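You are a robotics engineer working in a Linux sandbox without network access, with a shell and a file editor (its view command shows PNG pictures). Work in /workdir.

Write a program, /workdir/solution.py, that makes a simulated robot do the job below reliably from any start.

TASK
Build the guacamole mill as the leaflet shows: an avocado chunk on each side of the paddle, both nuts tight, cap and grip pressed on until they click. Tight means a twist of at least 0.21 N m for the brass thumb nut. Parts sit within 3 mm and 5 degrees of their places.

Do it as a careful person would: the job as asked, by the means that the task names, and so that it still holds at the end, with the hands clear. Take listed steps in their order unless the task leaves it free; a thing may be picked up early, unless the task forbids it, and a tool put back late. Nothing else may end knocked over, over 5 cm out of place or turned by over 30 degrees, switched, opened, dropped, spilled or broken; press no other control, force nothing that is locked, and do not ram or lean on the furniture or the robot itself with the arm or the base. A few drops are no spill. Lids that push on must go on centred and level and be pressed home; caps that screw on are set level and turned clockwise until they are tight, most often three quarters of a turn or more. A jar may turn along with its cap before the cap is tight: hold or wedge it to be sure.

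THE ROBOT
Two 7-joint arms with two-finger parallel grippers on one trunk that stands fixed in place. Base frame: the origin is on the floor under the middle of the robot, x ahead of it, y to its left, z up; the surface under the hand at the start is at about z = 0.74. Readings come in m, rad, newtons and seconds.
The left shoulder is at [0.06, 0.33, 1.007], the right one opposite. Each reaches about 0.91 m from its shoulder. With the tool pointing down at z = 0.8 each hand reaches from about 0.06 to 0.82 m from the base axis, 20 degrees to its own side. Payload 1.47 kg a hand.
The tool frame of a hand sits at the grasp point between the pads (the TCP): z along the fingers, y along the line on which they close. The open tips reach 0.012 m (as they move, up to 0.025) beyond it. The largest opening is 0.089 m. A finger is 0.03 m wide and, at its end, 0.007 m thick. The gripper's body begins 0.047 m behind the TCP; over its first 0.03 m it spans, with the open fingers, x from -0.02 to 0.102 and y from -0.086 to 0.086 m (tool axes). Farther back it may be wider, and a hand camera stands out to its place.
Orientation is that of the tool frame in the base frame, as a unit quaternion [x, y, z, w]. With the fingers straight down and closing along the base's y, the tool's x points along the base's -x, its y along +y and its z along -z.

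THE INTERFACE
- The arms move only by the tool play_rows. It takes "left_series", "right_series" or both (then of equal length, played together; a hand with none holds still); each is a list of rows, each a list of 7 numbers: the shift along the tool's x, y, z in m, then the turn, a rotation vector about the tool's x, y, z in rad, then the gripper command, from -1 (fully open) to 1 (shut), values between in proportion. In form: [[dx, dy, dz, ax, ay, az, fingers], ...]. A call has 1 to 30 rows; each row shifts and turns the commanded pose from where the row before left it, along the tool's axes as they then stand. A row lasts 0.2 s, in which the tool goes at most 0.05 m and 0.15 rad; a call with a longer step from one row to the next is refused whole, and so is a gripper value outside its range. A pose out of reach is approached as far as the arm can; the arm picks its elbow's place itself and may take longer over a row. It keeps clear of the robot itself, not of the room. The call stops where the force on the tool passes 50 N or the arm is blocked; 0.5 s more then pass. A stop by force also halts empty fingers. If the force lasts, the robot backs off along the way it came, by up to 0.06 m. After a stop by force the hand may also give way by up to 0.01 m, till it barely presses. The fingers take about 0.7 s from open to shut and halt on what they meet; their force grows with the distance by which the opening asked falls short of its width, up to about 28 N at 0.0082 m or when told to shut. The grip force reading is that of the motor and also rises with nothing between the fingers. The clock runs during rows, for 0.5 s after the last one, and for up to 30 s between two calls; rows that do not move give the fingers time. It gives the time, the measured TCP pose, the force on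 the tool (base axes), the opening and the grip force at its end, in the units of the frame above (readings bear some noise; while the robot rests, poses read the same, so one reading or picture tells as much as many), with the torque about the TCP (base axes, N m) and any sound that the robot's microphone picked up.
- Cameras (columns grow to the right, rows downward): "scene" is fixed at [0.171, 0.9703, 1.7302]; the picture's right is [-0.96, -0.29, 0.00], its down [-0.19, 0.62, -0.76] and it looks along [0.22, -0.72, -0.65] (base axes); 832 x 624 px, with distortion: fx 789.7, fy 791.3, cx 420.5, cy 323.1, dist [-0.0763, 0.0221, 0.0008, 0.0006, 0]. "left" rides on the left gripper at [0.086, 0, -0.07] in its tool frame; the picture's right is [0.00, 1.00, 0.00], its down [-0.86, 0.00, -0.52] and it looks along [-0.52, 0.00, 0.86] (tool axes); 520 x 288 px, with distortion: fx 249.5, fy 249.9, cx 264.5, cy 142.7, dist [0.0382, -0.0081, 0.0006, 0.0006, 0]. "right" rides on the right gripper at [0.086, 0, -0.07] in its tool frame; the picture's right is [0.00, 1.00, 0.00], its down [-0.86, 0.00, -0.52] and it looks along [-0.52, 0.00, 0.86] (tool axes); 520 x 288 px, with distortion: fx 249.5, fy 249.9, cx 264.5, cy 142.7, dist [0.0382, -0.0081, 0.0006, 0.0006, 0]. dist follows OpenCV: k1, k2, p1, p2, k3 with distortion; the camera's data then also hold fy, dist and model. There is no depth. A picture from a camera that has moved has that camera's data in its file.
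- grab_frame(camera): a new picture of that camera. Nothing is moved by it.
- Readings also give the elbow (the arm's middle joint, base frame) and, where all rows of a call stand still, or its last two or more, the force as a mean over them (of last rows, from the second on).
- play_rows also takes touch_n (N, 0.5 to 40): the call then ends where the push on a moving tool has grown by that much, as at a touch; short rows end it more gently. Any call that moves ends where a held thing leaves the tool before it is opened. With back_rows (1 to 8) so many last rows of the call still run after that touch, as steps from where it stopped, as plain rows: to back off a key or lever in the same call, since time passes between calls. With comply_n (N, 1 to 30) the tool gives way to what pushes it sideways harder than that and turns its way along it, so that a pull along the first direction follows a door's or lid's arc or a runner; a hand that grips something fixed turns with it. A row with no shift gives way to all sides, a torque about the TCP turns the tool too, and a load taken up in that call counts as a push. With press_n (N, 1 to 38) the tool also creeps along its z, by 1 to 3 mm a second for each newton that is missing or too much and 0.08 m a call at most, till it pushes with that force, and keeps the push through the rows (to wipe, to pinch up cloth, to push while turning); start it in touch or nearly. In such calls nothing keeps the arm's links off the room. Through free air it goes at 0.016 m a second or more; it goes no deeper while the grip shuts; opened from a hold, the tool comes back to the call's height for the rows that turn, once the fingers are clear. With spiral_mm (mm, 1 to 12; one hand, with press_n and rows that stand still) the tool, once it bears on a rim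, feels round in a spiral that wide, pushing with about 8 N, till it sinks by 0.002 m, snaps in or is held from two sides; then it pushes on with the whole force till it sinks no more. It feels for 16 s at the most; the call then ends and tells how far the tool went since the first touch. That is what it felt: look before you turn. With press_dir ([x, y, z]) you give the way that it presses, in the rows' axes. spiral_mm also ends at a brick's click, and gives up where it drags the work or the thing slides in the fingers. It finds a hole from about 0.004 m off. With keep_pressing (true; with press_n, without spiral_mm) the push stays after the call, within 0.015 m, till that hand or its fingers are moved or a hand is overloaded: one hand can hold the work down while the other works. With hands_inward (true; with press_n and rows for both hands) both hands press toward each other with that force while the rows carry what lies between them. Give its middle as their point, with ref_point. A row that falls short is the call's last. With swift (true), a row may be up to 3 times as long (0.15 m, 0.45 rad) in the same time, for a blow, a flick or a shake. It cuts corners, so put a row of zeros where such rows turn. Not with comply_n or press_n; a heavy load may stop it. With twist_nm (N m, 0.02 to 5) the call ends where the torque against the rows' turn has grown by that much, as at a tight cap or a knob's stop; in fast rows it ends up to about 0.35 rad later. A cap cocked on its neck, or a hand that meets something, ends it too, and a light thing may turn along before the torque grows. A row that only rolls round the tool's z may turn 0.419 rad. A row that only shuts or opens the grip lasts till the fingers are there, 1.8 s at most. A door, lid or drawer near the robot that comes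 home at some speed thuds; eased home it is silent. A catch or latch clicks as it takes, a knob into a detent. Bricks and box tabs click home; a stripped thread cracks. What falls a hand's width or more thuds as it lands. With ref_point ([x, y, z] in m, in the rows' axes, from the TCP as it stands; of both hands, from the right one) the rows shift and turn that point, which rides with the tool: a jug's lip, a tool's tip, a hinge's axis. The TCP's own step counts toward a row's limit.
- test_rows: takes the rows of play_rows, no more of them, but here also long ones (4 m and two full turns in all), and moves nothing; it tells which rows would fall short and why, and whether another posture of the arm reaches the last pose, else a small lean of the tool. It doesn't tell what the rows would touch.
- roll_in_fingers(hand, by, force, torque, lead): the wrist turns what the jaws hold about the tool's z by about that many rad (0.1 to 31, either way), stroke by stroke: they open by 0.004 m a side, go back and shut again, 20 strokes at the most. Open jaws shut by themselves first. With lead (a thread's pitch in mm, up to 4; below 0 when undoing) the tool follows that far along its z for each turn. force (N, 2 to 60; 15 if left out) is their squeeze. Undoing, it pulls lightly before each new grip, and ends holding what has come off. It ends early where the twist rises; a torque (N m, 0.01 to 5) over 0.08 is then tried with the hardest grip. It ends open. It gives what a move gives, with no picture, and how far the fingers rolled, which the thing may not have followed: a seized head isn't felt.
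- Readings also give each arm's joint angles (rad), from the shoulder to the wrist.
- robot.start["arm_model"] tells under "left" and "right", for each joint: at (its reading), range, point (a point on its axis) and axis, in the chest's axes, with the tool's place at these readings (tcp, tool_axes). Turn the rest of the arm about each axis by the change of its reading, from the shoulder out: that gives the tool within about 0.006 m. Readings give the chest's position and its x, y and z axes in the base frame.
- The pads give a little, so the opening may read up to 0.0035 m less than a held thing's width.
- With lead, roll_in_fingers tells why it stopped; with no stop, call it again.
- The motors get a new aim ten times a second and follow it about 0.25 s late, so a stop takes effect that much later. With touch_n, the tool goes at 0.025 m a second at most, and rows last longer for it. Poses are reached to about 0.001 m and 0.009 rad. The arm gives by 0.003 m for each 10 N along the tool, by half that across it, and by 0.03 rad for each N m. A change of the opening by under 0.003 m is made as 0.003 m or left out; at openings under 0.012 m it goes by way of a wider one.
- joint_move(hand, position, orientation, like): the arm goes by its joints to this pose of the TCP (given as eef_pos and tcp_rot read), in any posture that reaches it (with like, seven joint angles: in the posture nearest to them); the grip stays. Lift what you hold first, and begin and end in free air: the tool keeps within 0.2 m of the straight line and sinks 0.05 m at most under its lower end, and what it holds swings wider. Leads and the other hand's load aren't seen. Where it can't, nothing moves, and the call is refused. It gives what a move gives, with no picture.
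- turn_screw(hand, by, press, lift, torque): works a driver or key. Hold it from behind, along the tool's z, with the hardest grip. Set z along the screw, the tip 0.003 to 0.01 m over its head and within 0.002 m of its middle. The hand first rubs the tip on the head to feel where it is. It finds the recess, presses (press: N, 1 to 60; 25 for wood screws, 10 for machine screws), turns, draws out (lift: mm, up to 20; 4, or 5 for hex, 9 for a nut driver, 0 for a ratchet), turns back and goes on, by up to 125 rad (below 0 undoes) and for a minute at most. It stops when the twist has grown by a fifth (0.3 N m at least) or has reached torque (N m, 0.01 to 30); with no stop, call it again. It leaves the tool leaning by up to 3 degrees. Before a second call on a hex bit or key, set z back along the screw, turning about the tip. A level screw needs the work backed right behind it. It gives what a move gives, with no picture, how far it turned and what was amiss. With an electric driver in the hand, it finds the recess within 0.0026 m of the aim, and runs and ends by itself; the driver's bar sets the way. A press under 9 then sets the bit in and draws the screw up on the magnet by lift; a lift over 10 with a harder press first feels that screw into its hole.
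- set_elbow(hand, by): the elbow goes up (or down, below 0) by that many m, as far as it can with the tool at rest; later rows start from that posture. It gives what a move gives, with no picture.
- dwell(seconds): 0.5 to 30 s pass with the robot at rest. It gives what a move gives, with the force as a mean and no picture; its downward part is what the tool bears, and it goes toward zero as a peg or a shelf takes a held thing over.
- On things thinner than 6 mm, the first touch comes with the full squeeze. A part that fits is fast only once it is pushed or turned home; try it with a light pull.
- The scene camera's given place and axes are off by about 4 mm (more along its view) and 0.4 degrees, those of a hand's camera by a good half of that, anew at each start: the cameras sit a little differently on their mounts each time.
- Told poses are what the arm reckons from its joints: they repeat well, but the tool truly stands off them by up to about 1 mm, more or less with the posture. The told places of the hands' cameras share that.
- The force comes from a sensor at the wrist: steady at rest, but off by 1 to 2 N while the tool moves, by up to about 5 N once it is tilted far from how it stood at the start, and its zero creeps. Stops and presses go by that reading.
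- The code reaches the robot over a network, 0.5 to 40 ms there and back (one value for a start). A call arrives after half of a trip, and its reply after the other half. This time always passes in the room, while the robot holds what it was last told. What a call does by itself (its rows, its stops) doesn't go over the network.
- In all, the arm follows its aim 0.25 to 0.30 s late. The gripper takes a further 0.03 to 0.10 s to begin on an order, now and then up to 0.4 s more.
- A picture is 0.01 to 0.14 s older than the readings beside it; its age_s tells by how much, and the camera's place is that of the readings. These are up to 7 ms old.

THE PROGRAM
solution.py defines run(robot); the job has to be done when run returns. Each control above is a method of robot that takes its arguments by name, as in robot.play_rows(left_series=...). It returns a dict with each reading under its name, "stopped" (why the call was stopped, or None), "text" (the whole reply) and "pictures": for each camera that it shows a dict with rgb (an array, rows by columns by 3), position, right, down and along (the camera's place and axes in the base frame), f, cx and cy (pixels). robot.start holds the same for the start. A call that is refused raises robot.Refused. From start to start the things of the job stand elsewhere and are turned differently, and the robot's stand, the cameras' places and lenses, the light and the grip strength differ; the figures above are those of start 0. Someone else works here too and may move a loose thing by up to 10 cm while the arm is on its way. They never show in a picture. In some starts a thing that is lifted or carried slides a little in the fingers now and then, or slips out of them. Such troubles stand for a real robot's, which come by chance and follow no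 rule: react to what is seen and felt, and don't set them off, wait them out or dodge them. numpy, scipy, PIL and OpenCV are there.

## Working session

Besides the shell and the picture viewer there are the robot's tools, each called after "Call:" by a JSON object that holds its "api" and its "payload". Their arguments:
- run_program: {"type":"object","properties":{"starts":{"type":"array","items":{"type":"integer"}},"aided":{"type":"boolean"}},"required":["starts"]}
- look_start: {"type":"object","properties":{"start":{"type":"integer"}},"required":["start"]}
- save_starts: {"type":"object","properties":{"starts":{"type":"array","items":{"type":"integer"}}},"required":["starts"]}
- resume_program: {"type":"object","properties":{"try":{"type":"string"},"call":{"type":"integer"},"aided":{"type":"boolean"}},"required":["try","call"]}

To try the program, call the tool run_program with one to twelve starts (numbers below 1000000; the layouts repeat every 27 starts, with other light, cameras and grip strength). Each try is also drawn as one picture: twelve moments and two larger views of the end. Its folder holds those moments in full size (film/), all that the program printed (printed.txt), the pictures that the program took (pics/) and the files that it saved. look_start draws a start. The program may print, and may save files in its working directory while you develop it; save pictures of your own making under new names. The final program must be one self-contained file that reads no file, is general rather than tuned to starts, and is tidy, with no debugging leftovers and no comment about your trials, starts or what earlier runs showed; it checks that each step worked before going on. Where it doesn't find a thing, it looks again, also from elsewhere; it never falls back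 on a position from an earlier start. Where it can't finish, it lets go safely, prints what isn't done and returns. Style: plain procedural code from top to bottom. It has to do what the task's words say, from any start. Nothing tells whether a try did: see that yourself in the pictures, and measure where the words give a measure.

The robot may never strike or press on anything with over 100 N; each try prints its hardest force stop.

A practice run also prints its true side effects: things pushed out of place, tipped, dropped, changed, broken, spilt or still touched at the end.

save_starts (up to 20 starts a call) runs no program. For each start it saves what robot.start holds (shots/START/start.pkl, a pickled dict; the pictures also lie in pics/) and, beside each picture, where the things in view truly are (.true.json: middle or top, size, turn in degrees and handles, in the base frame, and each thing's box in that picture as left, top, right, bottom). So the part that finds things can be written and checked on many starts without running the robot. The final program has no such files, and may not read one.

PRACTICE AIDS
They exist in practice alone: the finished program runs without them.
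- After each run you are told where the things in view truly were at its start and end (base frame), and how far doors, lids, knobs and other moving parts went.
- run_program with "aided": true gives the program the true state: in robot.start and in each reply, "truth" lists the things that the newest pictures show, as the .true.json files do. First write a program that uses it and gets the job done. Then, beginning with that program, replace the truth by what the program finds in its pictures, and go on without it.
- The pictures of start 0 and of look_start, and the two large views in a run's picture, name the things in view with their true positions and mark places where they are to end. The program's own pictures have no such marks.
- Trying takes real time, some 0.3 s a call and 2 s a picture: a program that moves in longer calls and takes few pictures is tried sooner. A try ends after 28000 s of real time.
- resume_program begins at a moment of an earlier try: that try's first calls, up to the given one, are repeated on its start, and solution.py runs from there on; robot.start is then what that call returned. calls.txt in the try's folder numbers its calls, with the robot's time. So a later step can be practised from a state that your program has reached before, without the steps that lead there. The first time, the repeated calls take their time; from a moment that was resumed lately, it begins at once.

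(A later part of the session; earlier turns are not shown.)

View /workdir/runs/034_start414/film.png

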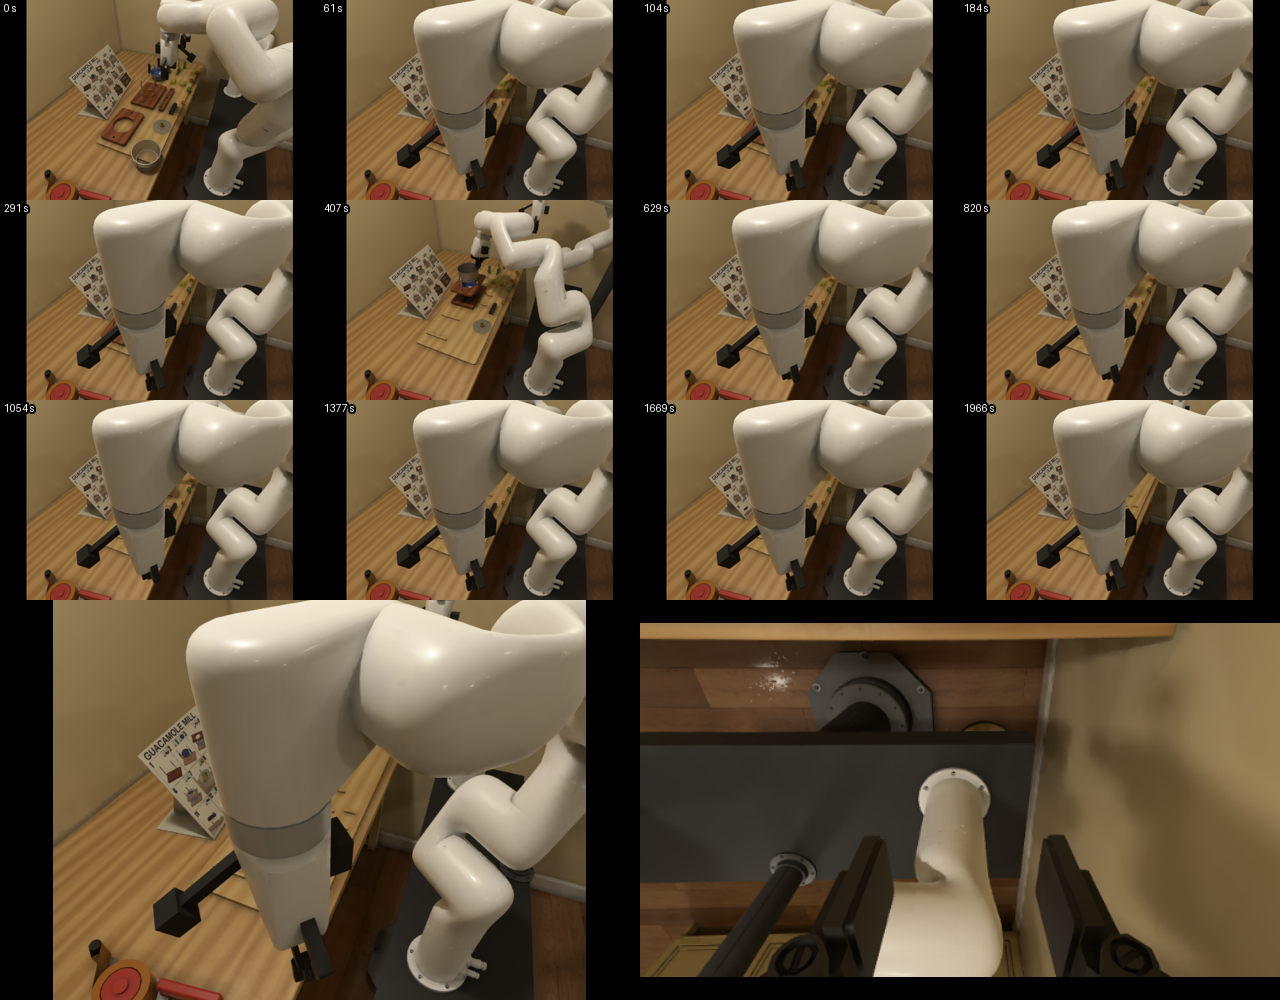

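```bash
cd /workdir; cat dev/tool.py | head -60; ls runs/034_start414/pics | tail -12; tail -25 runs/034_start414/calls.txt | cut -c1-200
```

```text
import sys,pickle,glob,json,os
for f in sorted(glob.glob('/workdir/dev/[1-7][0-9]_*.py')): exec(compile(open(f).read(),f,'exec'))
np.set_printoptions(precision=4,suppress=True,linewidth=170)
log=peek=lambda *a: None
STATE['wood']={}
def start_mount(s,h):
    st=pickle.load(open(f'/workdir/shots/{s}/start.pkl','rb'))
    return calibrate([make_view(h,st['pictures'][h],0.089,CAMERA_MOUNT)])
def oldview(run,name,s,h,w=0.089):
    return make_view(pickle.load(open(f'/workdir/runs/{run}/{name}.pkl','rb')),w,start_mount(s,h))
def rectify(v,o,a,b,ra,rb,res,grid=0.005):
    A,B=np.meshgrid(np.arange(ra[0],ra[1],res),np.arange(rb[1],rb[0],-res))
    uv=project(v,np.array(o)+A[...,None]*np.array(a)+B[...,None]*np.array(b)).astype(np.float32)
    im=cv2.remap(v['image'],uv[...,0],uv[...,1],cv2.INTER_CUBIC)
    im=(255*(im.clip(0,255)/255)**0.8).astype(np.uint8)[:,:,::-1].copy(); ov=im.copy()
    for k in range(-60,61):
        col=(0,0,255) if k==0 else (255,0,0) if k%2==0 else (255,255,0)
        c=int(round((k*grid-ra[0])/res)); cv2.line(ov,(c,0),(c,im.shape[0]),col,1)
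        c=int(round((rb[1]-k*grid)/res)); cv2.line(ov,(0,c),(im.shape[1],c),col,1)
    return cv2.addWeighted(im,0.65,ov,0.35,0)
def side(v,o,ra,rb,res,grid=0.005):
    d=unit((np.array(o)-v['eye'][:3,3])*[1,1,0]); return rectify(v,o,np.cross(d,Z),Z,ra,rb,res,grid)
def tile(ims,out='/workdir/m.png',W=1900):
    rows=[[]];x=0
    for i in ims:
        if x+i.shape[1]>W and rows[-1]: rows.append([]);x=0
        rows[-1].append(i);x+=i.shape[1]+4
    H=sum(max(i.shape[0] for i in r)+4 for r in rows);Wd=max(sum(i.shape[1]+4 for i in r) for r in rows);O=np.zeros((H,Wd,3),np.uint8);y=0
    for r in rows:
        x=0
        for i in r: O[y:y+i.shape[0],x:x+i.shape[1]]=i;x+=i.shape[1]+4
        y+=max(i.shape[0] for i in r)+4
    cv2.imwrite(out,O)
class Fake:
    class Refused(Exception): pass
    def __init__(s,n): s.start=pickle.load(open(f'/workdir/shots/{n}/start.pkl','rb'))
def load(path):
    d=pickle.load(open(path,'rb')); v=make_view(d['hand'],d['pic'],d['width'] if d['width'] is not None else 0.089,d['mount']); v['rec']=d; v['name']=path; v['hand']=d['hand']; return v
def views(run): return [load(f) for f in sorted(glob.glob(f'/workdir/runs/{run}/v*.pkl'))]
def show(v,scale=1,text=None):
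    im=cv2.resize((255*(v['image'].clip(0,255)/255)**0.8).astype(np.uint8)[:,:,::-1],None,fx=scale,fy=scale,interpolation=cv2.INTER_CUBIC).copy()
    cv2.putText(im,text or (os.path.basename(v['name'])[:4]+' '+str(v['rec']['tag'])),(3,14),0,0.5,(0,255,255),1); return im
def tri(*pairs):
    A=np.zeros((3,3));B=np.zeros(3)
    for v,px in pairs:
        d=unit(rays(v,px));M=np.eye(3)-np.outer(d,d);A+=M;B+=M@v['eye'][:3,3]
    return np.linalg.solve(A,B)
NAMES={'mill base':'base','little blue bowl':'bowl','hopper deck':'deck','steel hopper':'hopper','sieve disc':'sieve','mashing paddle':'paddle','peeled avocado chunk':'chunk','bearing bridge':'bridge','black crank':'crank','brass thumb nut':'nut','brass shaft cap':'cap','green crank grip':'grip','long spacer':'long spacer','short spacer':'short spacer','mill leaflet':'leaflet'}
def true_pose(t):
    k=NAMES[t['name']]; b=KINDS[k]['body']; c=(b.min(0)+b.max(0))/2
    R=turn(Z*np.radians(t['yaw']+90))
    return k,frame(np.array(t['centre'])-R@c,R)
def draw(im,v,kind,pose,scale,col=(0,255,0)):
    for c,sp,px,n in contours(v,kind,pose):
        for p in px: cv2.circle(im,tuple(np.round(((p+.5)*scale-.5)*16).astype(int).tolist()),10,col,-1,cv2.LINE_AA,4)
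def crop(im,v,kind,pose,scale,pad=14):
    p=project(v,apply(pose,KINDS[kind]['body'])); lo=np.maximum((p.min(0)-pad)*scale,0).astype(int); hi=np.maximum((p.max(0)+pad)*scale,1).astype(int); return im[lo[1]:hi[1],lo[0]:hi[0]].copy()
def surveys():
    out={}
    for s in (0,1,2,5,7,11,12,14):
878_right.json
878_right.png
889_right.json
889_right.png
904_right.json
904_right.png
906_right.json
906_right.png
930_right.json
930_right.png
932_right.json
932_right.png
847 1932.0 s play_rows
848 1933.1 s play_rows
849 1934.2 s play_rows
850 1935.0 s play_rows
851 1937.3 s play_rows
852 1938.0 s play_rows
853 1938.8 s play_rows
854 1940.0 s play_rows
855 1940.7 s play_rows
856 1942.0 s play_rows
857 1942.7 s play_rows
858 1944.0 s play_rows
859 1944.7 s play_rows
860 1950.3 s play_rows
861 1951.4 s play_rows
862 1952.3 s play_rows
863 1954.9 s play_rows
864 1957.5 s play_rows
865 1961.0 s joint_move
866 1961.7 s play_rows
867 1961.7 s grab_frame
868 1962.8 s joint_move
869 1962.8 s grab_frame
870 1965.1 s joint_move
871 1966.2 s joint_move
```

```bash
cd /workdir; cat dev/75_job.py
```

```text
# ---------------------------------------------------------------- the steps

def put_in(kind, choice):
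    """Brings a loose part of a kind to its place, or first makes that possible."""
    part, views = find(kind, choice)
    plan = plan_pick(part, GRIPS[kind], free_seats(kind))
    if plan is None:
        return set_aside(in_the_way(part) or part)
    log('plan', plan['hand'], round(plan['cost'], 2), plan['opening'], 'tool lean %.0f' % (180 - lean_of(plan['stand'] @ plan['grip']['pose'])))
    guide = PLACES[kind][0]
    if placed(guide)[0].get('seen by') != plan['hand']:
        inspect(plan['hand'], [guide])
    take(part, plan, views)
    install(carry_to(free_seats(kind)))


def install(seat):
    STATE['heard'] = ''
    lower_into(seat)
    fasten(seat)
    let_go(seat)


def put_right(part):
    """Takes hold of a part in the mill again: a nut, the crank or the cap to work it there, another to set it down better."""
    kind = part['kind']
    seats = [seat for seat in free_seats(kind, part) if seat['place'] == part['place']]
    plan = plan_pick(part, GRIPS[kind], seats)
    part['mended'] = part.get('mended', 0) + 1
    if plan is None and kind in ('nut', 'cap'):
        raise Setback(f'there is no way to take hold of the {kind} again')
    if plan is None:
        print(f'The {kind} stays a little off its place.')
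        part['home'] = True
    elif kind in ('nut', 'crank', 'cap'):
        seize(part, plan)
        STATE['heard'], STATE['held']['seat'] = '', seats[0]
        fasten(seats[0])
        let_go(seats[0])
    else:
        take(part, plan)
        install(carry_to(seats))


def is_astray(part):
    """Whether a part that nothing guides into its place sits too far off it."""
    place = places(part['kind'])[part['place']]
    turned = abs(wrap(heading_of(part['pose']) - heading_of(place), np.pi)) * (KINDS[part['kind']]['turns'] < 3)
    off = np.linalg.norm(part['pose'][:2, 3] - place[:2, 3])
    log('off', part['kind'], round(off, 4), round(np.degrees(turned), 1))
    most_off, most_turned = {'bowl': (2.8, 9), 'paddle': (9, 3), 'chunk': (4, 8), 'crank': (9, 2.5)}.get(part['kind'], (15, 90))
    return off > most_off * MM or turned > np.radians(most_turned)


def lies_elsewhere(part):
    """Looks over the bench for a part that does not show in its place."""
    kind, count = part['kind'], len(loose(part['kind']))
    forget(part)
    search(kind)
    if sum(other['score'] > SURE for other in loose(kind)) > count:
        return True
    STATE['parts'] = [other for other in STATE['parts'] if other['placed'] or other['score'] > SURE] + [part]
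    return False


def review(part):
    """Looks at a part that was let go in the mill, and does what it still needs."""
    kind = part['kind']
    inspect(part['hand'], [kind])
    if part['score'] < SEEN and not (part['felt'] or part.get('fast')):
        inspect(part['hand'], [kind], heading=np.pi / 2)
        if part['score'] < SEEN and lies_elsewhere(part):
            return
    if not part.get('fast') and (kind in ('nut', 'cap') or is_astray(part) and part.get('mended', 0) < 2):
        put_right(part)
    else:
        part['home'] = True


def advance(kind, choice):
    """Does the next thing that the step for a kind of part needs."""
    waiting = [part for part in placed(kind) if not part['home']]
    if waiting:
        review(waiting[0])
    elif kind == 'grip' and placed(kind):
        squeeze_grip(placed(kind)[0])
    elif kind == 'deck' and (part := under_deck()):
        set_aside(part)
    else:
        put_in(kind, choice)


def look_for_fallen(part, spot):
    """Finds a part again that left the fingers at a spot: under that spot, or else anywhere on the bench."""
    STATE.update(held=None, plan=None)
    forget(part)
    attempt(search_round, part['kind'], np.array([*spot[:2], BOARD_TOP + 0.04]))
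    if is_missing(part['kind']):
        search(part['kind'])


def recover():
    """After a setback: returns what a hand still holds, gives up what it has lost, and doubts the mill's place."""
    held, plan = STATE['held'], STATE['plan']
    if plan:
        plan['grip']['cost'] += 1
        STATE['failed'][plan['kind'], plan['hand']] += 1
    for part in STATE['parts']:
        part.pop('seen by', None)
    if held and is_held():
        put_back()
    elif held:
        seat = held['seat']
        off = held_pose()[:3, 3] - seat['pose'][:3, 3]
        if 'place' in seat and np.linalg.norm(off[:2]) < 5 * MM and off[2] < max([0.012, *seat['catches']]):
            let_go(seat)
        else:
            look_for_fallen(held['part'], held_pose()[:3, 3])
    STATE.update(held=None, plan=None)


def undone():
    """The kinds of parts that are not yet all home, in the leaflet's order. The grip is pressed once the cap holds the crank."""
    if 'pop' in STATE['heard']:
        STATE['heard'] = ''
        for part in placed('cap'):
            part.update(fast=False, home=False)
    kinds = [kind for kind in PLACES if sum(part['home'] for part in placed(kind)) < KINDS[kind]['count']]
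    return kinds + [part['kind'] for part in placed('grip') if part['home'] and not part.get('fast')]


def attempt(action, *arguments):
    """Does something; returns whether it went without a setback."""
    try:
        action(*arguments)
        return True
    except (Setback, ValueError, cv2.error) as setback:
        print(f'Setback: {setback}.')
        log('SETBACK', setback, '' if isinstance(setback, Setback) else _tb.format_exc())
        peek('right')
        peek('left')
        return False


def run(robot):
    get_ready(robot)
    tries, setbacks = collections.Counter(), collections.Counter()
    ready = attempt(take_stock)
    while ready and undone():
        kind = undone()[0]
        tries[kind] += 1
        STATE['least gap'] = (1.5 if tries[kind] < 8 and setbacks[kind] < 2 else 0.6) * MM
        if tries[kind] > 28 or setbacks[kind] > 9:
            break
        log(checkpoint(kind))
        if STATE['held'] or not attempt(advance, kind, setbacks[kind]):
            setbacks[kind] += 1
            attempt(recover)
    if STATE['held']:
        attempt(recover)
    for hand in HANDS if ready else ():
        attempt(travel, hand, PARKED[hand])
    print(f"Not done: {', '.join(undone())}." if undone() else 'The mill is built.')
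```

```bash
cd /workdir; cat > /tmp/lastp.py <<'E'
import sys,glob,cv2,numpy as np
ims=[]
for s in sys.argv[1:]:
    fs=sorted(glob.glob(f'/workdir/runs/{s}/pics/*_[lr]*.png'),key=lambda f:int(f.split('/')[-1].split('_')[0]))[-3:]
    row=[]
    for f in fs:
        im=cv2.imread(f); im=(255*(im/255.)**0.8).astype(np.uint8); im=cv2.resize(im,None,fx=1.2,fy=1.2,interpolation=cv2.INTER_CUBIC)
        cv2.putText(im,s+' '+f.split('/')[-1],(3,14),0,0.5,(0,255,255),1); row.append(im)
    ims.append(np.hstack(row))
cv2.imwrite('/workdir/m.png',np.vstack(ims))
E
python3 /tmp/lastp.py 034_start414 034_start415 034_start416
```

```text
(no output)
```

View /workdir/m.png

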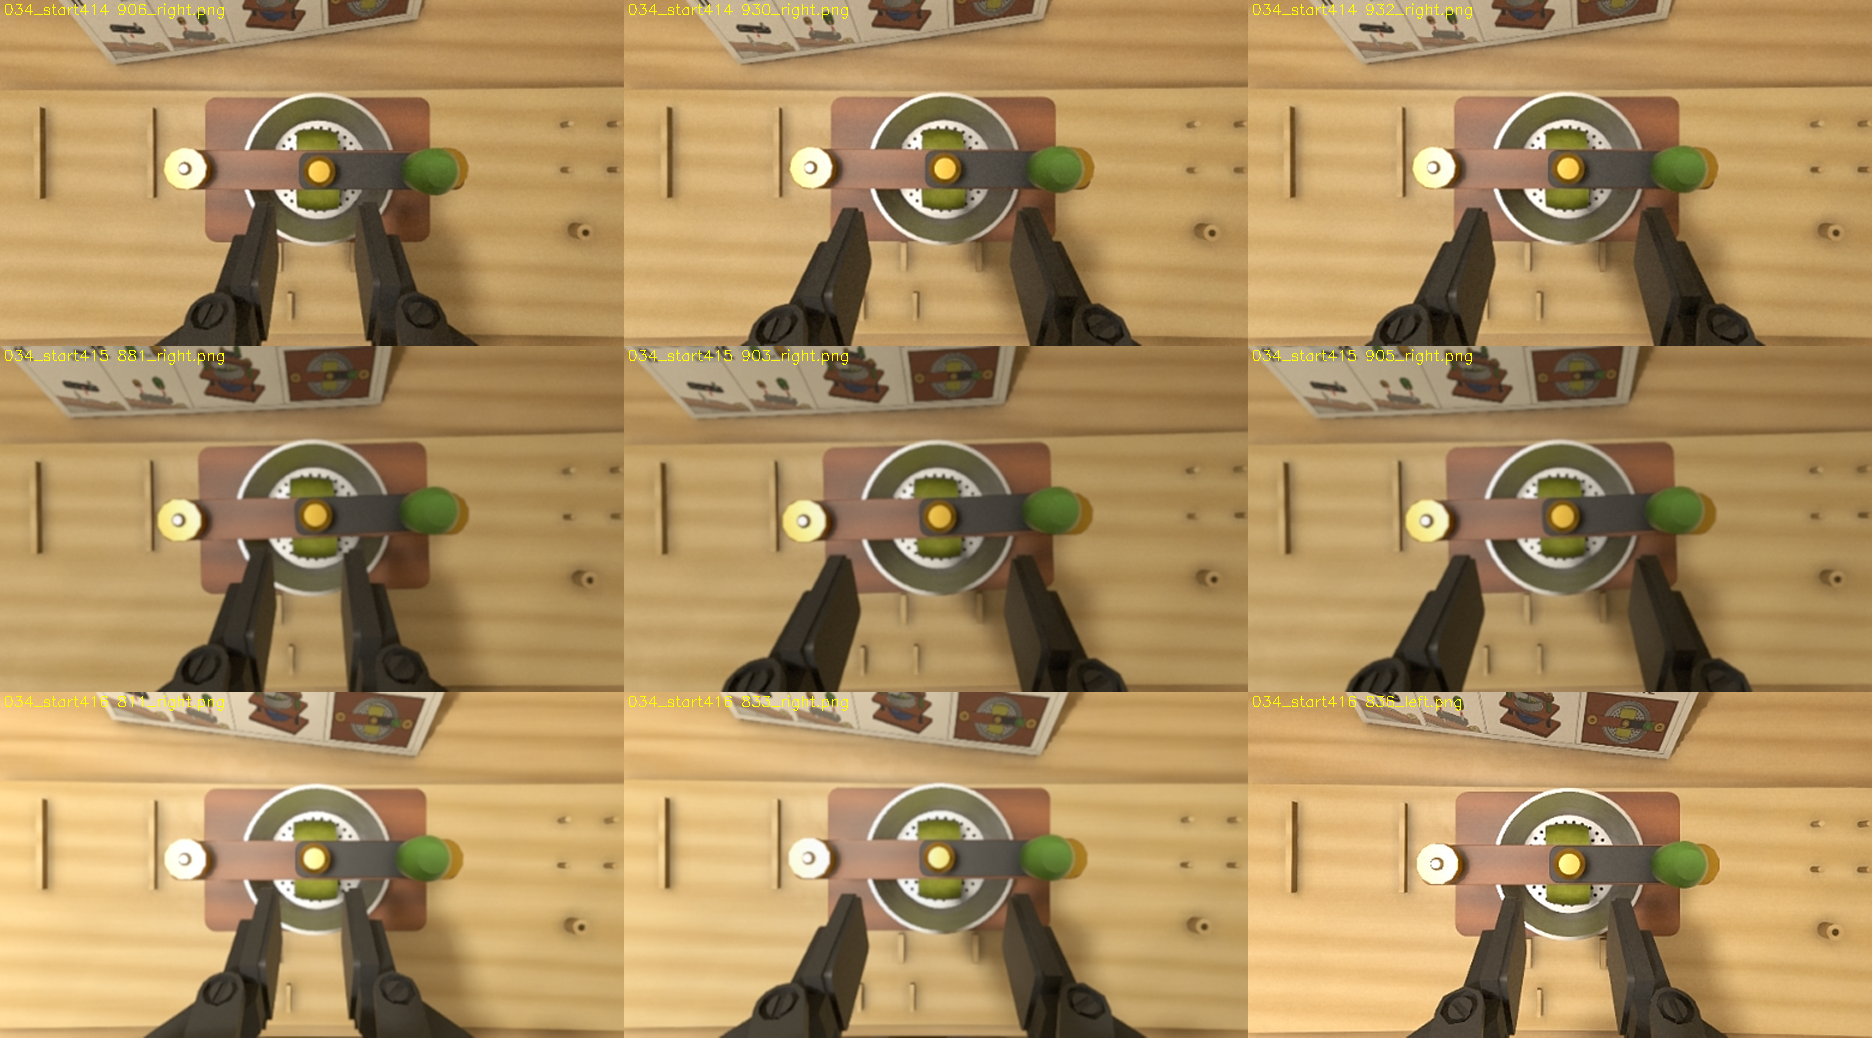

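```bash
cd /workdir; cat > /tmp/lastp2.py <<'E'
import sys,glob,cv2,numpy as np
ims=[]
for s in sys.argv[1:]:
    f=sorted(glob.glob(f'/workdir/runs/{s}/pics/*_[lr]*.png'),key=lambda f:int(f.split('/')[-1].split('_')[0]))[-1]
    im=cv2.imread(f); im=(255*(im/255.)**0.8).astype(np.uint8)[40:240,110:410]; im=cv2.resize(im,None,fx=1.55,fy=1.55,interpolation=cv2.INTER_CUBIC)
    cv2.putText(im,s+' '+f.split('/')[-1],(3,14),0,0.5,(0,0,255),1); ims.append(im)
while len(ims)%4: ims.append(ims[0]*0)
cv2.imwrite('/workdir/m.png',np.vstack([np.hstack(ims[i:i+4]) for i in range(0,len(ims),4)]))
E
python3 /tmp/lastp2.py 034_start40{5,6,7,8,9} 034_start41{0,2,3}
```

```text
(no output)
```

View /workdir/m.png

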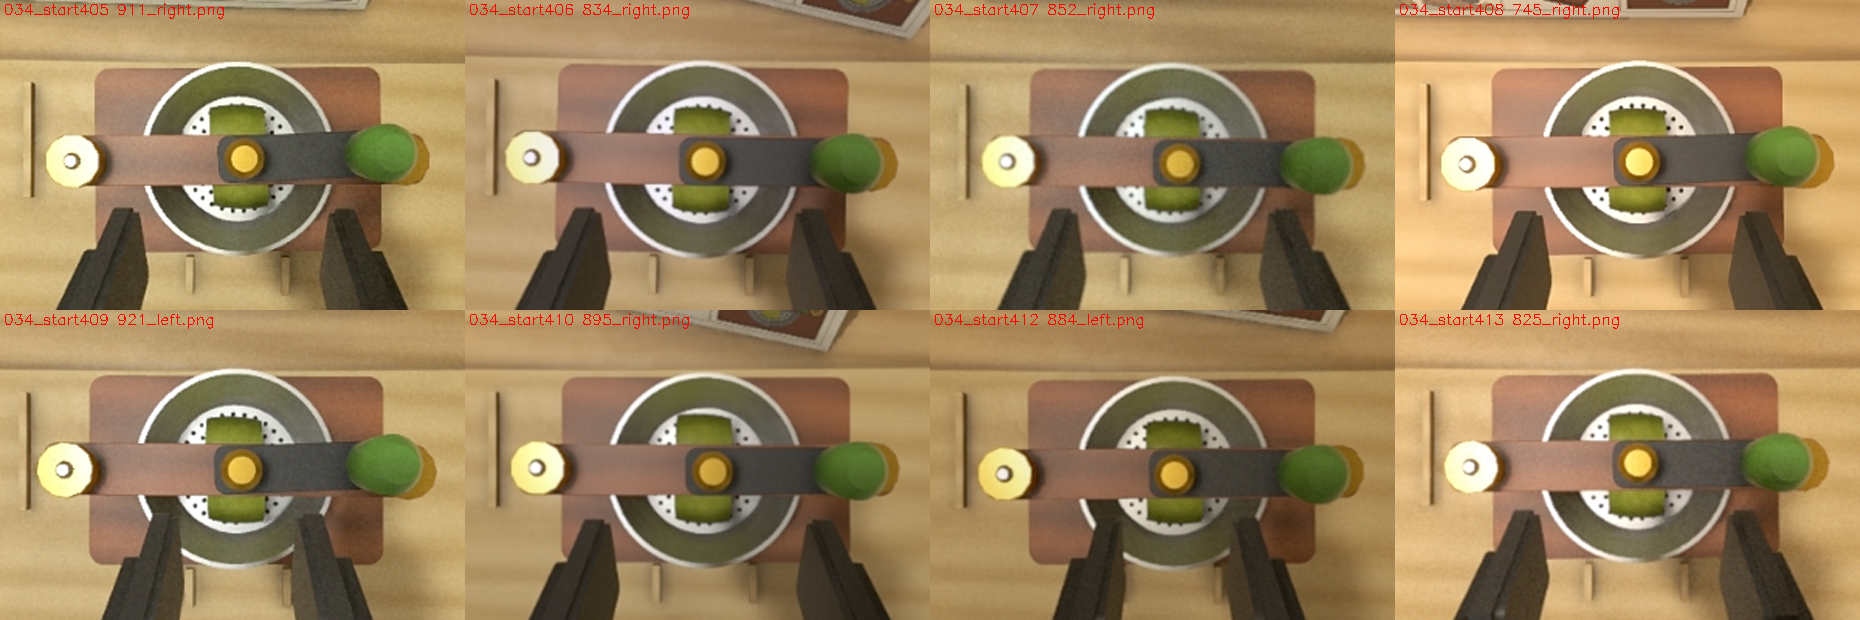

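```bash
cd /workdir; cat dev/62_survey.py
```

```text
# ---------------------------------------------------------------- looking over the bench

# Places for the camera over the bench, in the axes of the mill's base: hand, x, y and heading.
LOOKOUTS = (('right', -0.13, -0.05, 1.57), ('right', -0.02, -0.2, 1.57), ('right', -0.13, -0.3, -1.57),
            ('right', 0.03, -0.36, -1.57), ('left', -0.13, 0.36, 1.57), ('left', -0.07, 0.2, -1.57))


def overhead(place, heading):
    """The tool's pose with its camera at a place and looking straight down."""
    axes = pointing_down(heading, CAMERA_DIP)
    return frame(place - axes @ CAMERA_MOUNT[:3, 3], axes)


def find_base():
    """Raises the hands, finds the mill's base and returns the pictures taken."""
    pictures = STATE['robot'].start['pictures']
    views = [make_view(hand, pictures[hand], FULL_OPENING, STATE['mount'][hand]) for hand in HANDS]
    for hand in HANDS:
        if STATE['aim'][hand][2, 3] < 1.07:
            lift(hand, 1.08 - STATE['aim'][hand][2, 3], stride=0.025)
    swing_to('left', PARKED['left'], postures('left', [PARKED['left']])[0][0])
    for place in ([0.5, -0.08, 1.22], [0.45, -0.25, 1.22], [0.45, 0.08, 1.22]):
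        goal = overhead(place, np.pi / 2)
        swing_to('right', goal, postures('right', [goal])[0][0])
        views.append(look('right'))
        for part in sort_out(sightings('base', views) + sightings('deck', views), []):
            if part['kind'] == 'base' and part['score'] > 0.5:
                part.update(pose=part['pose'] @ frame(axes=turn(Z * np.pi * (part['pose'][0, 0] < 0))), placed=True)
                STATE['parts'], STATE['bench'] = [part], part['pose']
                return views[2:]
    raise Setback('the base of the mill is not to be seen')


def find_leaflet(views):
    """Finds the leaflet behind the mill, so that the hands keep clear of it."""
    def pose_of(x, y, heading):
        return STATE['bench'] @ frame([x, y, TABLE_TOP - BOARD_TOP], turn(Z * heading))

    best = np.array([0.17, 0.0, 0.0])
    for scale in (4, 2, 2, 1):
        for step in np.diag([0.007, 0.012, 0.03]) * scale:
            best = max((best + k * step for k in range(-2, 3)), key=lambda at: cover('leaflet', pose_of(*at), views))
    pose = fit('leaflet', pose_of(*best), views, (8, 8, 0.1), (0.1, 0.1, 3))[0]
    STATE['parts'].append({'kind': 'leaflet', 'pose': pose, 'score': 1.0, 'placed': True})


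def loose(kind=None):
    held = STATE['held'] and STATE['held']['part']
    return [part for part in STATE['parts'] if not part['placed'] and part is not held and kind in (None, part['kind'])]


def placed(kind):
    return [part for part in STATE['parts'] if part['placed'] and part['kind'] == kind]


def forget(part):
    STATE['parts'] = [other for other in STATE['parts'] if other is not part]


def is_missing(kind):
    return len(placed(kind)) + sum(part['score'] > SURE for part in loose(kind)) < KINDS[kind]['count']


def take_in(found):
    """Keeps the best set of the loose parts and some new sightings."""
    parts = loose()
    others = [part for part in STATE['parts'] if not any(part is one for one in parts)]
    STATE['parts'] = others + sort_out(parts + found, others)


def notice(views, afresh=None):
    """Brings the loose parts up to date with new pictures; looks anew for those in doubt, and for one kind."""
    for view in views:
        view.pop('clear', None)
    for part in loose():
        points = body_of(part)[::5]
        seen = [view for view in views if sample(clear_pixels(view), project(view, points)[None]).mean() > 0.6
                and unit(view['eye'][:3, 3] - points[0])[2] > 0.5]
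        if seen:
            pose, part['score'] = settle(part['kind'], part['pose'], seen, 3, (5, 3, 2))
            part['pose'] = pose if part['score'] > SURE else part['pose']
    take_in([part for kind in KINDS if is_missing(kind) or kind == afresh for part in sightings(kind, views)])


def survey(shift=(0, 0)):
    """Takes pictures of the whole bench from above."""
    views = []
    for hand, x, y, heading in LOOKOUTS:
        goal = overhead(apply(STATE['bench'], [x + shift[0], y + shift[1], 0.39]), heading)
        if postures(hand, [goal])[1][0]:
            travel(hand, goal)
            set_opening(hand, FULL_OPENING)
            views.append(look(hand))
    return views


def search_round(kind, spot):
    """Looks for a kind of part round a spot, from above and from two sides, however it lies and on whatever."""
    views = [view_of(spot, 0.27)] + [view_of(spot, 0.27, AHEAD + side, vantages=SLANTING) for side in (-1.6, 1.6)]
    notice(views, afresh=kind)
    if is_missing(kind):
        take_in(askew_sightings(kind, views, spot, 0.2))
    log('search round', kind, [(round(p['score'], 2), middle_of(p), round(lean_of(p['pose'])), p.get('askew')) for p in loose(kind)])


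def search(kind, shift=(0, 0)):
    """Looks over the whole bench for a kind of part; for one that stays missing, also in any pose and on the mill."""
    views = survey(shift)
    notice(views, afresh=kind)
    if is_missing(kind):
        take_in(askew_sightings(kind, views))
    if is_missing(kind):
        search_round(kind, apply((placed('deck') or placed('base'))[0]['pose'], Z * 0.02))
    log('search', kind, [(round(p['score'], 2), middle_of(p), round(lean_of(p['pose'])), p.get('askew')) for p in loose(kind)])


def take_stock():
    """Finds the base, the leaflet and the parts, and with their help the true mounts of the cameras."""
    views = find_base() + survey()
    find_leaflet(views)
    notice(views)
    marks = [part for part in STATE['parts']
             if part['score'] > 0.6 and lean_of(part['pose']) < 2 and part['kind'] not in ('leaflet', 'crank')]
    for hand in HANDS:
        own = [view for view in views if view['hand'] == hand]
        STATE['mount'][hand] = calibrate(own, marks) if own else STATE['mount'][hand]
    for part in loose() + placed('base'):
        part['pose'] = settle(part['kind'], part['pose'], views, 2, (3, 2))[0]
        length, spots = BATTENS.get(part['kind'], (0, ()))
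        on_board = shifted(part['pose'], Z * (BOARD_TOP - part['pose'][2, 3]))
        STATE['battens'] += [apply(on_board, slab(length, 12, 0, 9, y=y, spacing=3)) for y in spots]
```

```bash
cd /workdir; cat dev/50_seeing.py
```

```text
# ---------------------------------------------------------------- seeing the parts

# Scores from which a part counts as seen, as found, and as found in just that pose.
SEEN, SURE, PLAIN = 0.3, 0.45, 0.7


def ramp(value, start, end):
    return np.clip((value - start) / (end - start), 0, 1)


def likeness(view, colour):
    """For each pixel, how much it looks like a colour, judged against the wood as that camera last saw it from above."""
    if not view['maps']:
        logs = np.log(cv2.GaussianBlur(view['image'], (0, 0), 0.6) + 6)
        shades = np.stack([logs.mean(2), logs[..., 0] - logs[..., 1], logs[..., 1] - logs[..., 2]])
        wood = (np.abs(shades[1] - 0.24) < 0.12) & (np.abs(shades[2] - 0.5) < 0.2) & (shades[0] > np.median(shades[0]))
        if wood.mean() > 0.03 and view['eye'][2, 2] < -0.6:
            STATE['wood'][view['hand']] = np.median(shades[:, wood], 1)
        usual = STATE['wood'].get(view['hand'], [np.percentile(shades[0], 80), 0.23, 0.47])
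        light, red, yellow = shades - np.float32(usual)[:, None, None]
        ripe = ramp(yellow + red + 0.7 * light, -0.1, 0.1)
        glare = ramp(view['image'][..., 1], 195, 220) * ramp(light, 0.15, 0.3) * ramp(yellow, -0.44, -0.36)
        view['maps'] = {
            'red': ramp(red - 0.6 * yellow, 0.06, 0.2) * ramp(red, -0.04, 0.05) * ramp(light, -1.9, -1.4),
            'green': ramp(red, -0.03, -0.12) * ramp(yellow - 2 * red, 0.15, 0.35) * (1 - ripe),
            'avocado': ramp(red, 0.04, -0.08) * ramp(yellow, 0.15, 0.4) * ripe,
            'brass': np.maximum(ramp(yellow, 0.17, 0.45) * ramp(red, -0.14, -0.04), glare),
            'blue': ramp(yellow + red, -0.45, -0.85),
            'black': ramp(light + 2 * np.minimum(yellow + red, 0), -0.7, -1.15) * ramp(yellow + red, 0.22, 0.05)
            * ramp(yellow + red, -0.95, -0.7) * ramp(red, -0.36, -0.26),
            'grey': ramp(yellow + red, -0.1, -0.3) * ramp(yellow + red, -0.95, -0.7) * ramp(light, -0.9, -0.5),
            'tin': ramp(yellow + red, -0.2, -0.45) * ramp(yellow + red, -1.1, -0.85) * ramp(light, -0.9, -0.5),
            'paper': ramp(yellow + red, -0.1, -0.25) * ramp(light, -1.0, -0.6),
            'steel': ramp(yellow + red + 0.15 * light, 0.0, -0.25),
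            'yellow': ramp(yellow, 0.17, 0.5), 'light': ramp(light, -1.0, 0.3), 'dark': ramp(light, -0.7, -2.4)}
        view['maps']['lit red'] = view['maps']['red'] * ramp(light, -1.4, -0.3)
        view['maps']['lit black'] = view['maps']['black'] * ramp(light, -1.8, -0.7)
    return view['maps'][colour]


def outline(view, points):
    """Spots along the outline of a convex piece, their pixels and outward normals, and the outline itself."""
    pixels = project(view, points)
    ring = cv2.convexHull(pixels.astype(np.float32), returnPoints=False)[:, 0]
    edges = pixels[np.roll(ring, -1)] - pixels[ring]
    lengths = np.linalg.norm(edges, axis=1) + 1e-9
    ends = np.cumsum(lengths)
    marks = np.linspace(0, ends[-1], int(np.clip(ends[-1] / 3, 8, 200)), endpoint=False)
    edge = np.searchsorted(ends, marks, 'right')
    back = ((ends[edge] - marks) / lengths[edge])[:, None]
    spots = points[ring[edge]] * back + points[np.roll(ring, -1)[edge]] * (1 - back)
    normals = edges[edge, ::-1] * [1, -1] / lengths[edge, None]
    return spots, project(view, spots), normals, pixels[ring].astype(np.float32)


def depth_in(ring, pixels):
    """How far some pixels lie inside a convex outline."""
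    normals = (np.roll(ring, -1, 0) - ring)[:, ::-1] * [1, -1]
    normals /= np.linalg.norm(normals, axis=1)[:, None] + 1e-9
    return ((ring * normals).sum(1) - pixels @ normals.T).min(1)


def contours(view, kind, pose):
    """The visible stretches of a part's edges: (colour, spots, pixels, normals away from the colour) for each."""
    edges = KINDS[kind]['edges']
    lines = [outline(view, apply(pose, piece['points'])) for piece in edges]
    found = []
    for piece, (spots, pixels, normals, _) in zip(edges, lines):
        seen = visible(view, spots)
        for ring in view.get('hidden', ()):
            seen &= depth_in(ring, pixels) < -2
        if np.ptp(piece['points'][:, 2]) == 0:
            seen &= unit(view['eye'][:3, 3] - spots[0]) @ pose[:3, 2] * (1 if piece['points'][0, 2] else -1) > 0.3
        if piece['within'] is not None:
            seen &= depth_in(outline(view, apply(pose, piece['within']))[3], pixels) > 2
        for other, line in zip(edges, lines):
            if other is not piece and other['colour'] == piece['colour'] and np.ptp(other['points'][:, 2]) > 0:
                seen &= piece['inward'] | (depth_in(line[3], pixels) < -1)
        if seen.any():
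            found.append((piece['colour'], spots[seen], pixels[seen], normals[seen] * (-1 if piece['inward'] else 1)))
    return found


def nudged(pose, centre, axes, change):
    """A pose shifted and turned about a centre, along the given axes."""
    spin = turn(axes @ change[3:6])
    return frame(centre + spin @ (pose[:3, 3] - centre) + axes @ change[:3], spin @ pose[:3, :3])


def part_rows(view, kind, pose, reach):
    """The edge rows of a part, each with a last entry that is 0 on shiny steel and 1 on plain colours."""
    rows = [np.c_[edge_rows(view, *line, reach, likeness(view, colour)), np.full(len(line[0]), colour != 'steel')]
            for colour, *line in contours(view, kind, pose)]
    rows = np.vstack(rows or [np.zeros((0, 9))])
    rows[:, 7] = ramp(rows[:, 7], 0.05, 0.4)
    return rows


def fit(kind, pose, views, shift, tip, axes=np.eye(3), centre=None, reaches=(8, 4, 2)):
    """Lays a part's outline on the edges in some pictures, with the doubt about its place (mm) and turn (degrees).

    Returns the pose, and the share of its visible outline that lies on edges of its colour."""
    spread = np.r_[np.multiply(shift, MM), np.radians(tip), 0.4] + 1e-6
    centre = apply(pose, KINDS[kind]['middle']) if centre is None else centre
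    change, share = np.zeros(7), 0.0
    for reach in reaches:
        now = nudged(pose, centre, axes, change)
        rows = np.vstack([part_rows(view, kind, now, reach) for view in views])
        offsets, strength, plain = rows[:, 6:].T
        if plain.sum() < 8:
            return now, 0.0
        effect = np.c_[effect_on(rows, centre + axes @ change[:3], axes), np.ones(len(rows))]
        weights = strength * (0.3 + 0.7 * plain) * min(0.25, 30 / len(rows))
        step, misses = robust_step(effect, offsets - change[6], weights, spread, change, reach)
        change += step
        share = np.average(strength * (np.abs(misses) < 1.5), weights=plain)
    return nudged(pose, centre, axes, change), share


def sharpness(kind, pose, views):
    """How closely a part's outline follows the edges in some pictures, from 0 to 1."""
    rows = np.vstack([part_rows(view, kind, pose, 2) for view in views])
    if len(rows) < 4:
        return 0.0
    offsets, strength, plain = rows[:, 6:].T
    near = np.exp(-((offsets - np.clip(np.median(offsets), -0.5, 0.5)) / 0.7) ** 2)
    return np.average(strength * near, weights=0.3 + 0.7 * plain)


def finger_match(views, mount):
    """How well the outline of the open fingers shows in some pictures, if the camera has a mount."""
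    rows = np.vstack([finger_rows({**view, 'eye': view['tool'] @ mount}, 3) for view in views])
    return np.mean(np.sqrt(rows[:, 7]) * np.exp(-(rows[:, 6] / 1.5) ** 2))


def fit_mount(views, parts, shift, reaches):
    """The camera's mount, from a first guess at its shift, by where the open fingers and some level parts show."""
    spread = np.r_[1.1 * MM, 1.1 * MM, 2.5 * MM, [0.0035] * 3, 0.3, np.tile([0.004, 0.004, 0.03, 0.4], len(parts))]
    error = np.r_[shift, np.zeros(len(spread) - 3)]
    for reach in reaches:
        effects, offsets, weights = [], [], []
        for view in views:
            view = {**view, 'eye': view['tool'] @ CAMERA_MOUNT @ frame(error[:3], turn(error[3:6]))}
            found = [(finger_rows(view, reach), 6, None)]
            for index, part in enumerate(parts if reach < 5 else ()):
                x, y, spin = error[7 + 4 * index:10 + 4 * index]
                pose = nudged(part['pose'], middle_of(part), np.eye(3), [x, y, 0, 0, 0, spin])
                found.append((part_rows(view, part['kind'], pose, reach), 10 + 4 * index, middle_of(part)))
            for rows, column, centre in found:
                effect = np.zeros((len(rows), len(error)))
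                effect[:, :6], effect[:, column] = -effect_on(rows, view['eye'][:3, 3], view['eye'][:3, :3]), 1
                if centre is not None:
                    effect[:, column - 3:column] = effect_on(rows, centre, np.eye(3))[:, [0, 1, 5]]
                effects.append(effect)
                offsets.append(rows[:, 6] - error[column])
                weights.append((rows[:, 7] > 0.2) / len(views) if centre is None else 0.04 * rows[:, 7] * rows[:, 8])
        error += robust_step(np.vstack(effects), np.hstack(offsets), np.hstack(weights), spread, error, reach)[0]
    return CAMERA_MOUNT @ frame(error[:3], turn(error[3:6]))


def calibrate(views, parts=()):
    """The camera's true mount on the tool, by which the pictures are corrected. A poor fit is begun anew from other guesses."""
    mount = fit_mount(views, parts, np.zeros(3), (14, 8, 4, 3, 3))
    if finger_match(views, mount) < 0.6:
        others = [fit_mount(views, parts, MM * np.array([x, y, z]), (6, 5, 4, 3, 3))
                  for x in (-6, -3, 0, 3, 6) for y in (-4, 0, 4) for z in (-4, 4)]
        mount = max([mount, *others], key=lambda other: finger_match(views, other) + 0.12 * (other is mount))
    for view in views:
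        view['eye'] = view['tool'] @ mount
    return mount


def clear_pixels(view):
    """The pixels that look at the table top and not at a finger, the leaflet or the mill, or its parts of the colour sought."""
    if 'clear' not in view:
        height, width = view['image'].shape[:2]
        mask = np.zeros((height, width), np.uint8)
        mask[4:-4, 4:-4] = 1
        if 'bench' in STATE:
            spots = on_level(view, np.stack(np.meshgrid(np.arange(width), np.arange(height)), -1), TABLE_TOP)
            local = apply(inverse(STATE['bench']), spots)
            mask &= (local[..., 0] > TABLE_EDGE + 3 * MM) & (local[..., 1] > WALL + 10 * MM)
        for low, high in finger_boxes(view['opening']):
            box = np.stack(np.meshgrid(*np.transpose([low - 1.5 * MM, high + 1.5 * MM])), -1).reshape(-1, 3)
            cv2.fillConvexPoly(mask, cv2.convexHull(project(view, apply(view['tool'], box)).astype(np.int32)), 0)
        for part in STATE['parts']:
            if part['placed'] and (part['kind'] == 'leaflet' or view.get('sought') in (None, KINDS[part['kind']]['colour'])):
                for solid in KINDS[part['kind']]['solids'] if part['kind'] == 'base' else [KINDS[part['kind']]['body']]:
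                    cv2.fillConvexPoly(mask, cv2.convexHull(np.int32(project(view, apply(part['pose'], solid)))), 0)
        view['clear'] = mask.astype(np.float32)
    return view['clear']


def silhouette(kind, to_pixels, size):
    """A part's main colour as a mask, and a band beside it."""
    shape = np.zeros(size, np.uint8)
    for value, pieces in ((1, KINDS[kind]['solids']), (0, KINDS[kind]['holes'])):
        for piece in pieces:
            cv2.fillConvexPoly(shape, cv2.convexHull(np.int32(to_pixels(piece) * 16)), value, shift=4)
    return shape, cv2.dilate(shape, np.ones((13, 13))) - cv2.dilate(shape, np.ones((3, 3)))


def cover(kind, pose, views):
    """How well a part's shape covers a patch of its colour and no more, from 0 to 1."""
    scores, weights = [0.0], [0.1]
    for view in views:
        points = apply(pose, np.vstack(KINDS[kind]['solids']))
        pixels = project(view, points)
        low, high = np.int32(np.maximum([pixels.min(0) - 8, pixels.max(0) + 9], 0))
        window = np.s_[low[1]:high[1], low[0]:high[0]]
        clear, like = clear_pixels(view)[window], likeness(view, KINDS[kind]['colour'])[window]
        if clear.any():
            inside, beside = silhouette(kind, lambda piece: project(view, apply(pose, piece)) - low, clear.shape) * clear
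            scores.append((like * inside).sum() / (inside.sum() + 1) - 1.5 * (like * beside).sum() / (beside.sum() + 1))
            weights.append(sample(clear_pixels(view), pixels[None]).mean() ** 2)
    return np.average(scores, weights=weights)


def resting(kind, middle, heading, lean, level):
    """The pose of a part with its middle over a spot and its lowest point on a level."""
    axes = turn(Z * heading) @ turn(Y * np.radians(lean))
    pose = frame(middle - axes @ KINDS[kind]['middle'], axes)
    return shifted(pose, Z * (level - apply(pose, KINDS[kind]['body'])[:, 2].min()))


def is_tipped(pose):
    return 4 < lean_of(pose) < 80


def can_rest(kind, pose, slack=5 * MM):
    """Whether a part could stay so: on the board, on the table, or tipped over the board's edge."""
    points = apply(pose, KINDS[kind]['body'])
    beyond, height = off_board(points), points[:, 2] - BOARD_TOP
    if height.min() > -4 * MM:
        return off_board(apply(pose, KINDS[kind]['middle'])) < slack
    return beyond[height < -3 * MM].min() > -slack and (not is_tipped(pose) or np.hypot(beyond, height).min() < slack + MM)


def mosaic(views, colour, z, area):
    """A colour's likeness on a level plane, as the mean over some pictures, and the spots of its cells."""
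    spots = np.stack(np.meshgrid(*[np.arange(low, high, 0.002) for low, high in np.transpose(area)], [z]), -1)[:, :, 0]
    total, weight = 0, 1e-3
    for view in views:
        pixels = project(view, spots)
        clear = sample(clear_pixels(view), pixels)
        total, weight = total + clear * sample(likeness(view, colour), pixels), weight + clear
    return np.float32(total / weight), spots


def seeds(kind, views, lean, level=BOARD_TOP - 4 * MM, area=WORK_AREA):
    """The spots and headings at which the shape of a kind of part, seen from above, matches its colour, and how well."""
    poses = [resting(kind, np.zeros(3), heading, lean, level)
             for heading in np.arange(0, np.pi, np.pi / 12 if lean or KINDS[kind]['turns'] < 3 else np.pi)]
    like, spots = mosaic(views, KINDS[kind]['colour'], apply(poses[0], KINDS[kind]['middle'])[2], area)
    half = int(np.ptp(np.vstack(KINDS[kind]['solids']), axis=0).max() / 0.003) + 8
    matches = []
    for pose in poses:
        inside, beside = silhouette(kind, lambda piece: apply(pose, piece)[:, :2] / 0.002 + half, (2 * half + 1,) * 2)
        kernel = np.float32(inside / inside.sum() - 0.8 * beside / beside.sum())
        matches.append(cv2.filter2D(like, -1, kernel, borderType=cv2.BORDER_CONSTANT))
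    best = cv2.GaussianBlur(np.max(matches, 0), (0, 0), 1)
    peaks = np.argwhere((best == cv2.dilate(best, np.ones((13, 13)))) & (best > max(0.15, 0.35 * best.max())))
    return [(spots[row, column], np.argmax([match[row, column] for match in matches]) * np.pi / 12, best[row, column])
            for row, column in sorted(peaks, key=lambda peak: -best[tuple(peak)])[:8]]


def settle(kind, pose, views, shift=8, reaches=(8, 4, 2)):
    """Fits a part that rests on the bench; returns its pose and how well it shows."""
    axes = turn(Z * np.arctan2(pose[1, 2], pose[0, 2]))
    points = apply(pose, KINDS[kind]['body'])
    to_level = min([level - points[:, 2].min() for _, level in KINDS[kind]['rests']], key=abs)
    if is_tipped(pose) or abs(to_level) > 3.5 * MM:
        pose, share = fit(kind, pose, views, (shift, shift, 0.3), (3, 10, 15), axes, points[points[:, 2].argmin()], reaches)
    else:
        tip = (0.1, 0.5, 15) if lean_of(pose) > 45 else (0.1, 0.1, 10)
        pose, share = fit(kind, shifted(pose, Z * to_level), views, (shift, shift, 0.3), tip, axes, None, reaches)
    return pose, (share + cover(kind, pose, views)) / 2 - 0.04 * (is_tipped(pose) or lean_of(pose) > 100)


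def sightings(kind, views):
    """Where a kind of part seems to be in some pictures, as new parts."""
    found = []
    for lying in {lean == 90 for lean, _ in KINDS[kind]['rests']}:
        for spot, angle, _ in seeds(kind, views, 90 * lying):
            for lean, level in [rest for rest in KINDS[kind]['rests'] if (rest[0] == 90) == lying]:
                count = 8 if lean % 180 else 1 if KINDS[kind]['turns'] > 2 else 4
                poses = [resting(kind, spot, angle + 2 * np.pi * k / count, lean, level) for k in range(count)]
                scores = [cover(kind, pose, views) if can_rest(kind, pose, 10 * MM) else 0 for pose in poses]
                for index in np.argsort(scores)[-2:]:
                    if scores[index] > 0.05:
                        pose, score = settle(kind, poses[index], views)
                        if score > 0.4 and can_rest(kind, pose):
                            found.append({'kind': kind, 'pose': pose, 'score': score, 'placed': False})
    return found


def askew_part(kind, spot, angle, views):
    """A new part near a spot, in the pose in which it shows best in some pictures, however it lies or leans."""
    angles = np.arange(8) * np.pi / 4
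    leans = angles[:5] if KINDS[kind]['turns'] > 1 else angles
    turns = [turn(Z * (angle + heading)) @ turn(Y * lean) for heading in angles for lean in leans]
    poses = [frame(spot - axes @ KINDS[kind]['middle'], axes) for axes in turns]
    poses.sort(key=lambda pose: -cover(kind, pose, views))
    poses = [fit(kind, pose, views, (8, 8, 12), (20, 20, 20), reaches=(12, 7, 4, 2))[0] for pose in poses[:20]]
    poses = [fit(kind, pose, views, (3, 3, 3), (8, 8, 8), reaches=(3, 2))[0] for pose in poses]
    scores = [0.7 * sharpness(kind, pose, views) + 0.4 * cover(kind, pose, views) for pose in poses]
    return {'kind': kind, 'pose': poses[np.argmax(scores)], 'score': max(scores), 'placed': False, 'askew': True}


def is_borne(part):
    """Whether a part lies on the bench or on something, and not in the air or in the table."""
    points = body_of(part)
    return points[:, 2].min() > TABLE_TOP - 4 * MM and (
        (points[:, 2] - ground(points)).min() < 12 * MM or cKDTree(obstacles()).query(points)[0].min() < 7 * MM)


def askew_sightings(kind, views, near=None, reach=0.0):
    """Where a kind of part seems to be, in any pose, in pictures from several sides: on the bench, or near a spot on anything."""
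    area = WORK_AREA
    if near is not None:
        area = near[:2] + np.outer([-1, 1], [1, 1]) * (reach + size_of(kind) / 2)
        views = [{**{key: view[key] for key in view if key != 'clear'}, 'sought': KINDS[kind]['colour']} for view in views]
    levels = TABLE_TOP + np.arange(12) * 0.02
    starts = [seed for level in levels for lean in (0, 90) for seed in seeds(kind, views, lean, level, area)]
    taken = [body_of(part) for part in STATE['parts'] if part['score'] > SURE and not part['placed']]
    found = []
    for spot, angle, _ in sorted(starts, key=lambda seed: -seed[2]):
        if len(found) < 4 and all(np.linalg.norm(points - spot, axis=1).min() > 0.012 for points in taken):
            found.append(askew_part(kind, spot, angle, views))
            taken.append(spot[None])
    return [part for part in found
            if part['score'] > SURE and is_borne(part) and (near is None or np.linalg.norm(middle_of(part) - near) < reach)]


def overlap(part, other):
    apart = np.linalg.norm(middle_of(other) - middle_of(part))
    return apart < 0.017 or apart < 0.15 and min(np.linalg.norm(body_of(one) - middle_of(two), axis=1).min()
                                                 for one, two in ((part, other), (other, part))) < 0.008


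def sort_out(found, known):
    """Of some sightings, the best set in which none overlaps another or a known part and no kind is too many."""
    found = [part for part in found
             if not any(overlap(part, other) for other in known if other['kind'] == part['kind'] or not part.get('askew'))]
    found.sort(key=lambda part: -part['score'])
    kinds, clash = [part['kind'] for part in found], functools.cache(lambda a, b: overlap(found[a], found[b]))

    def greedy(order):
        taken = []
        for index in order:
            room = KINDS[kinds[index]]['count'] - sum(other['kind'] == kinds[index] for other in known)
            if sum(kinds[other] == kinds[index] for other in taken) < room and not any(clash(index, other) for other in taken):
                taken.append(index)
        return taken

    best = greedy(range(len(found)))
    for first in sorted(kinds.index(kind) for kind in set(kinds)):
        other = greedy([first, *best, *range(len(found))])
        best = max(best, other, key=lambda taken: sum(found[k]['score'] - 0.3 for k in taken))
    return [found[index] for index in best]
```

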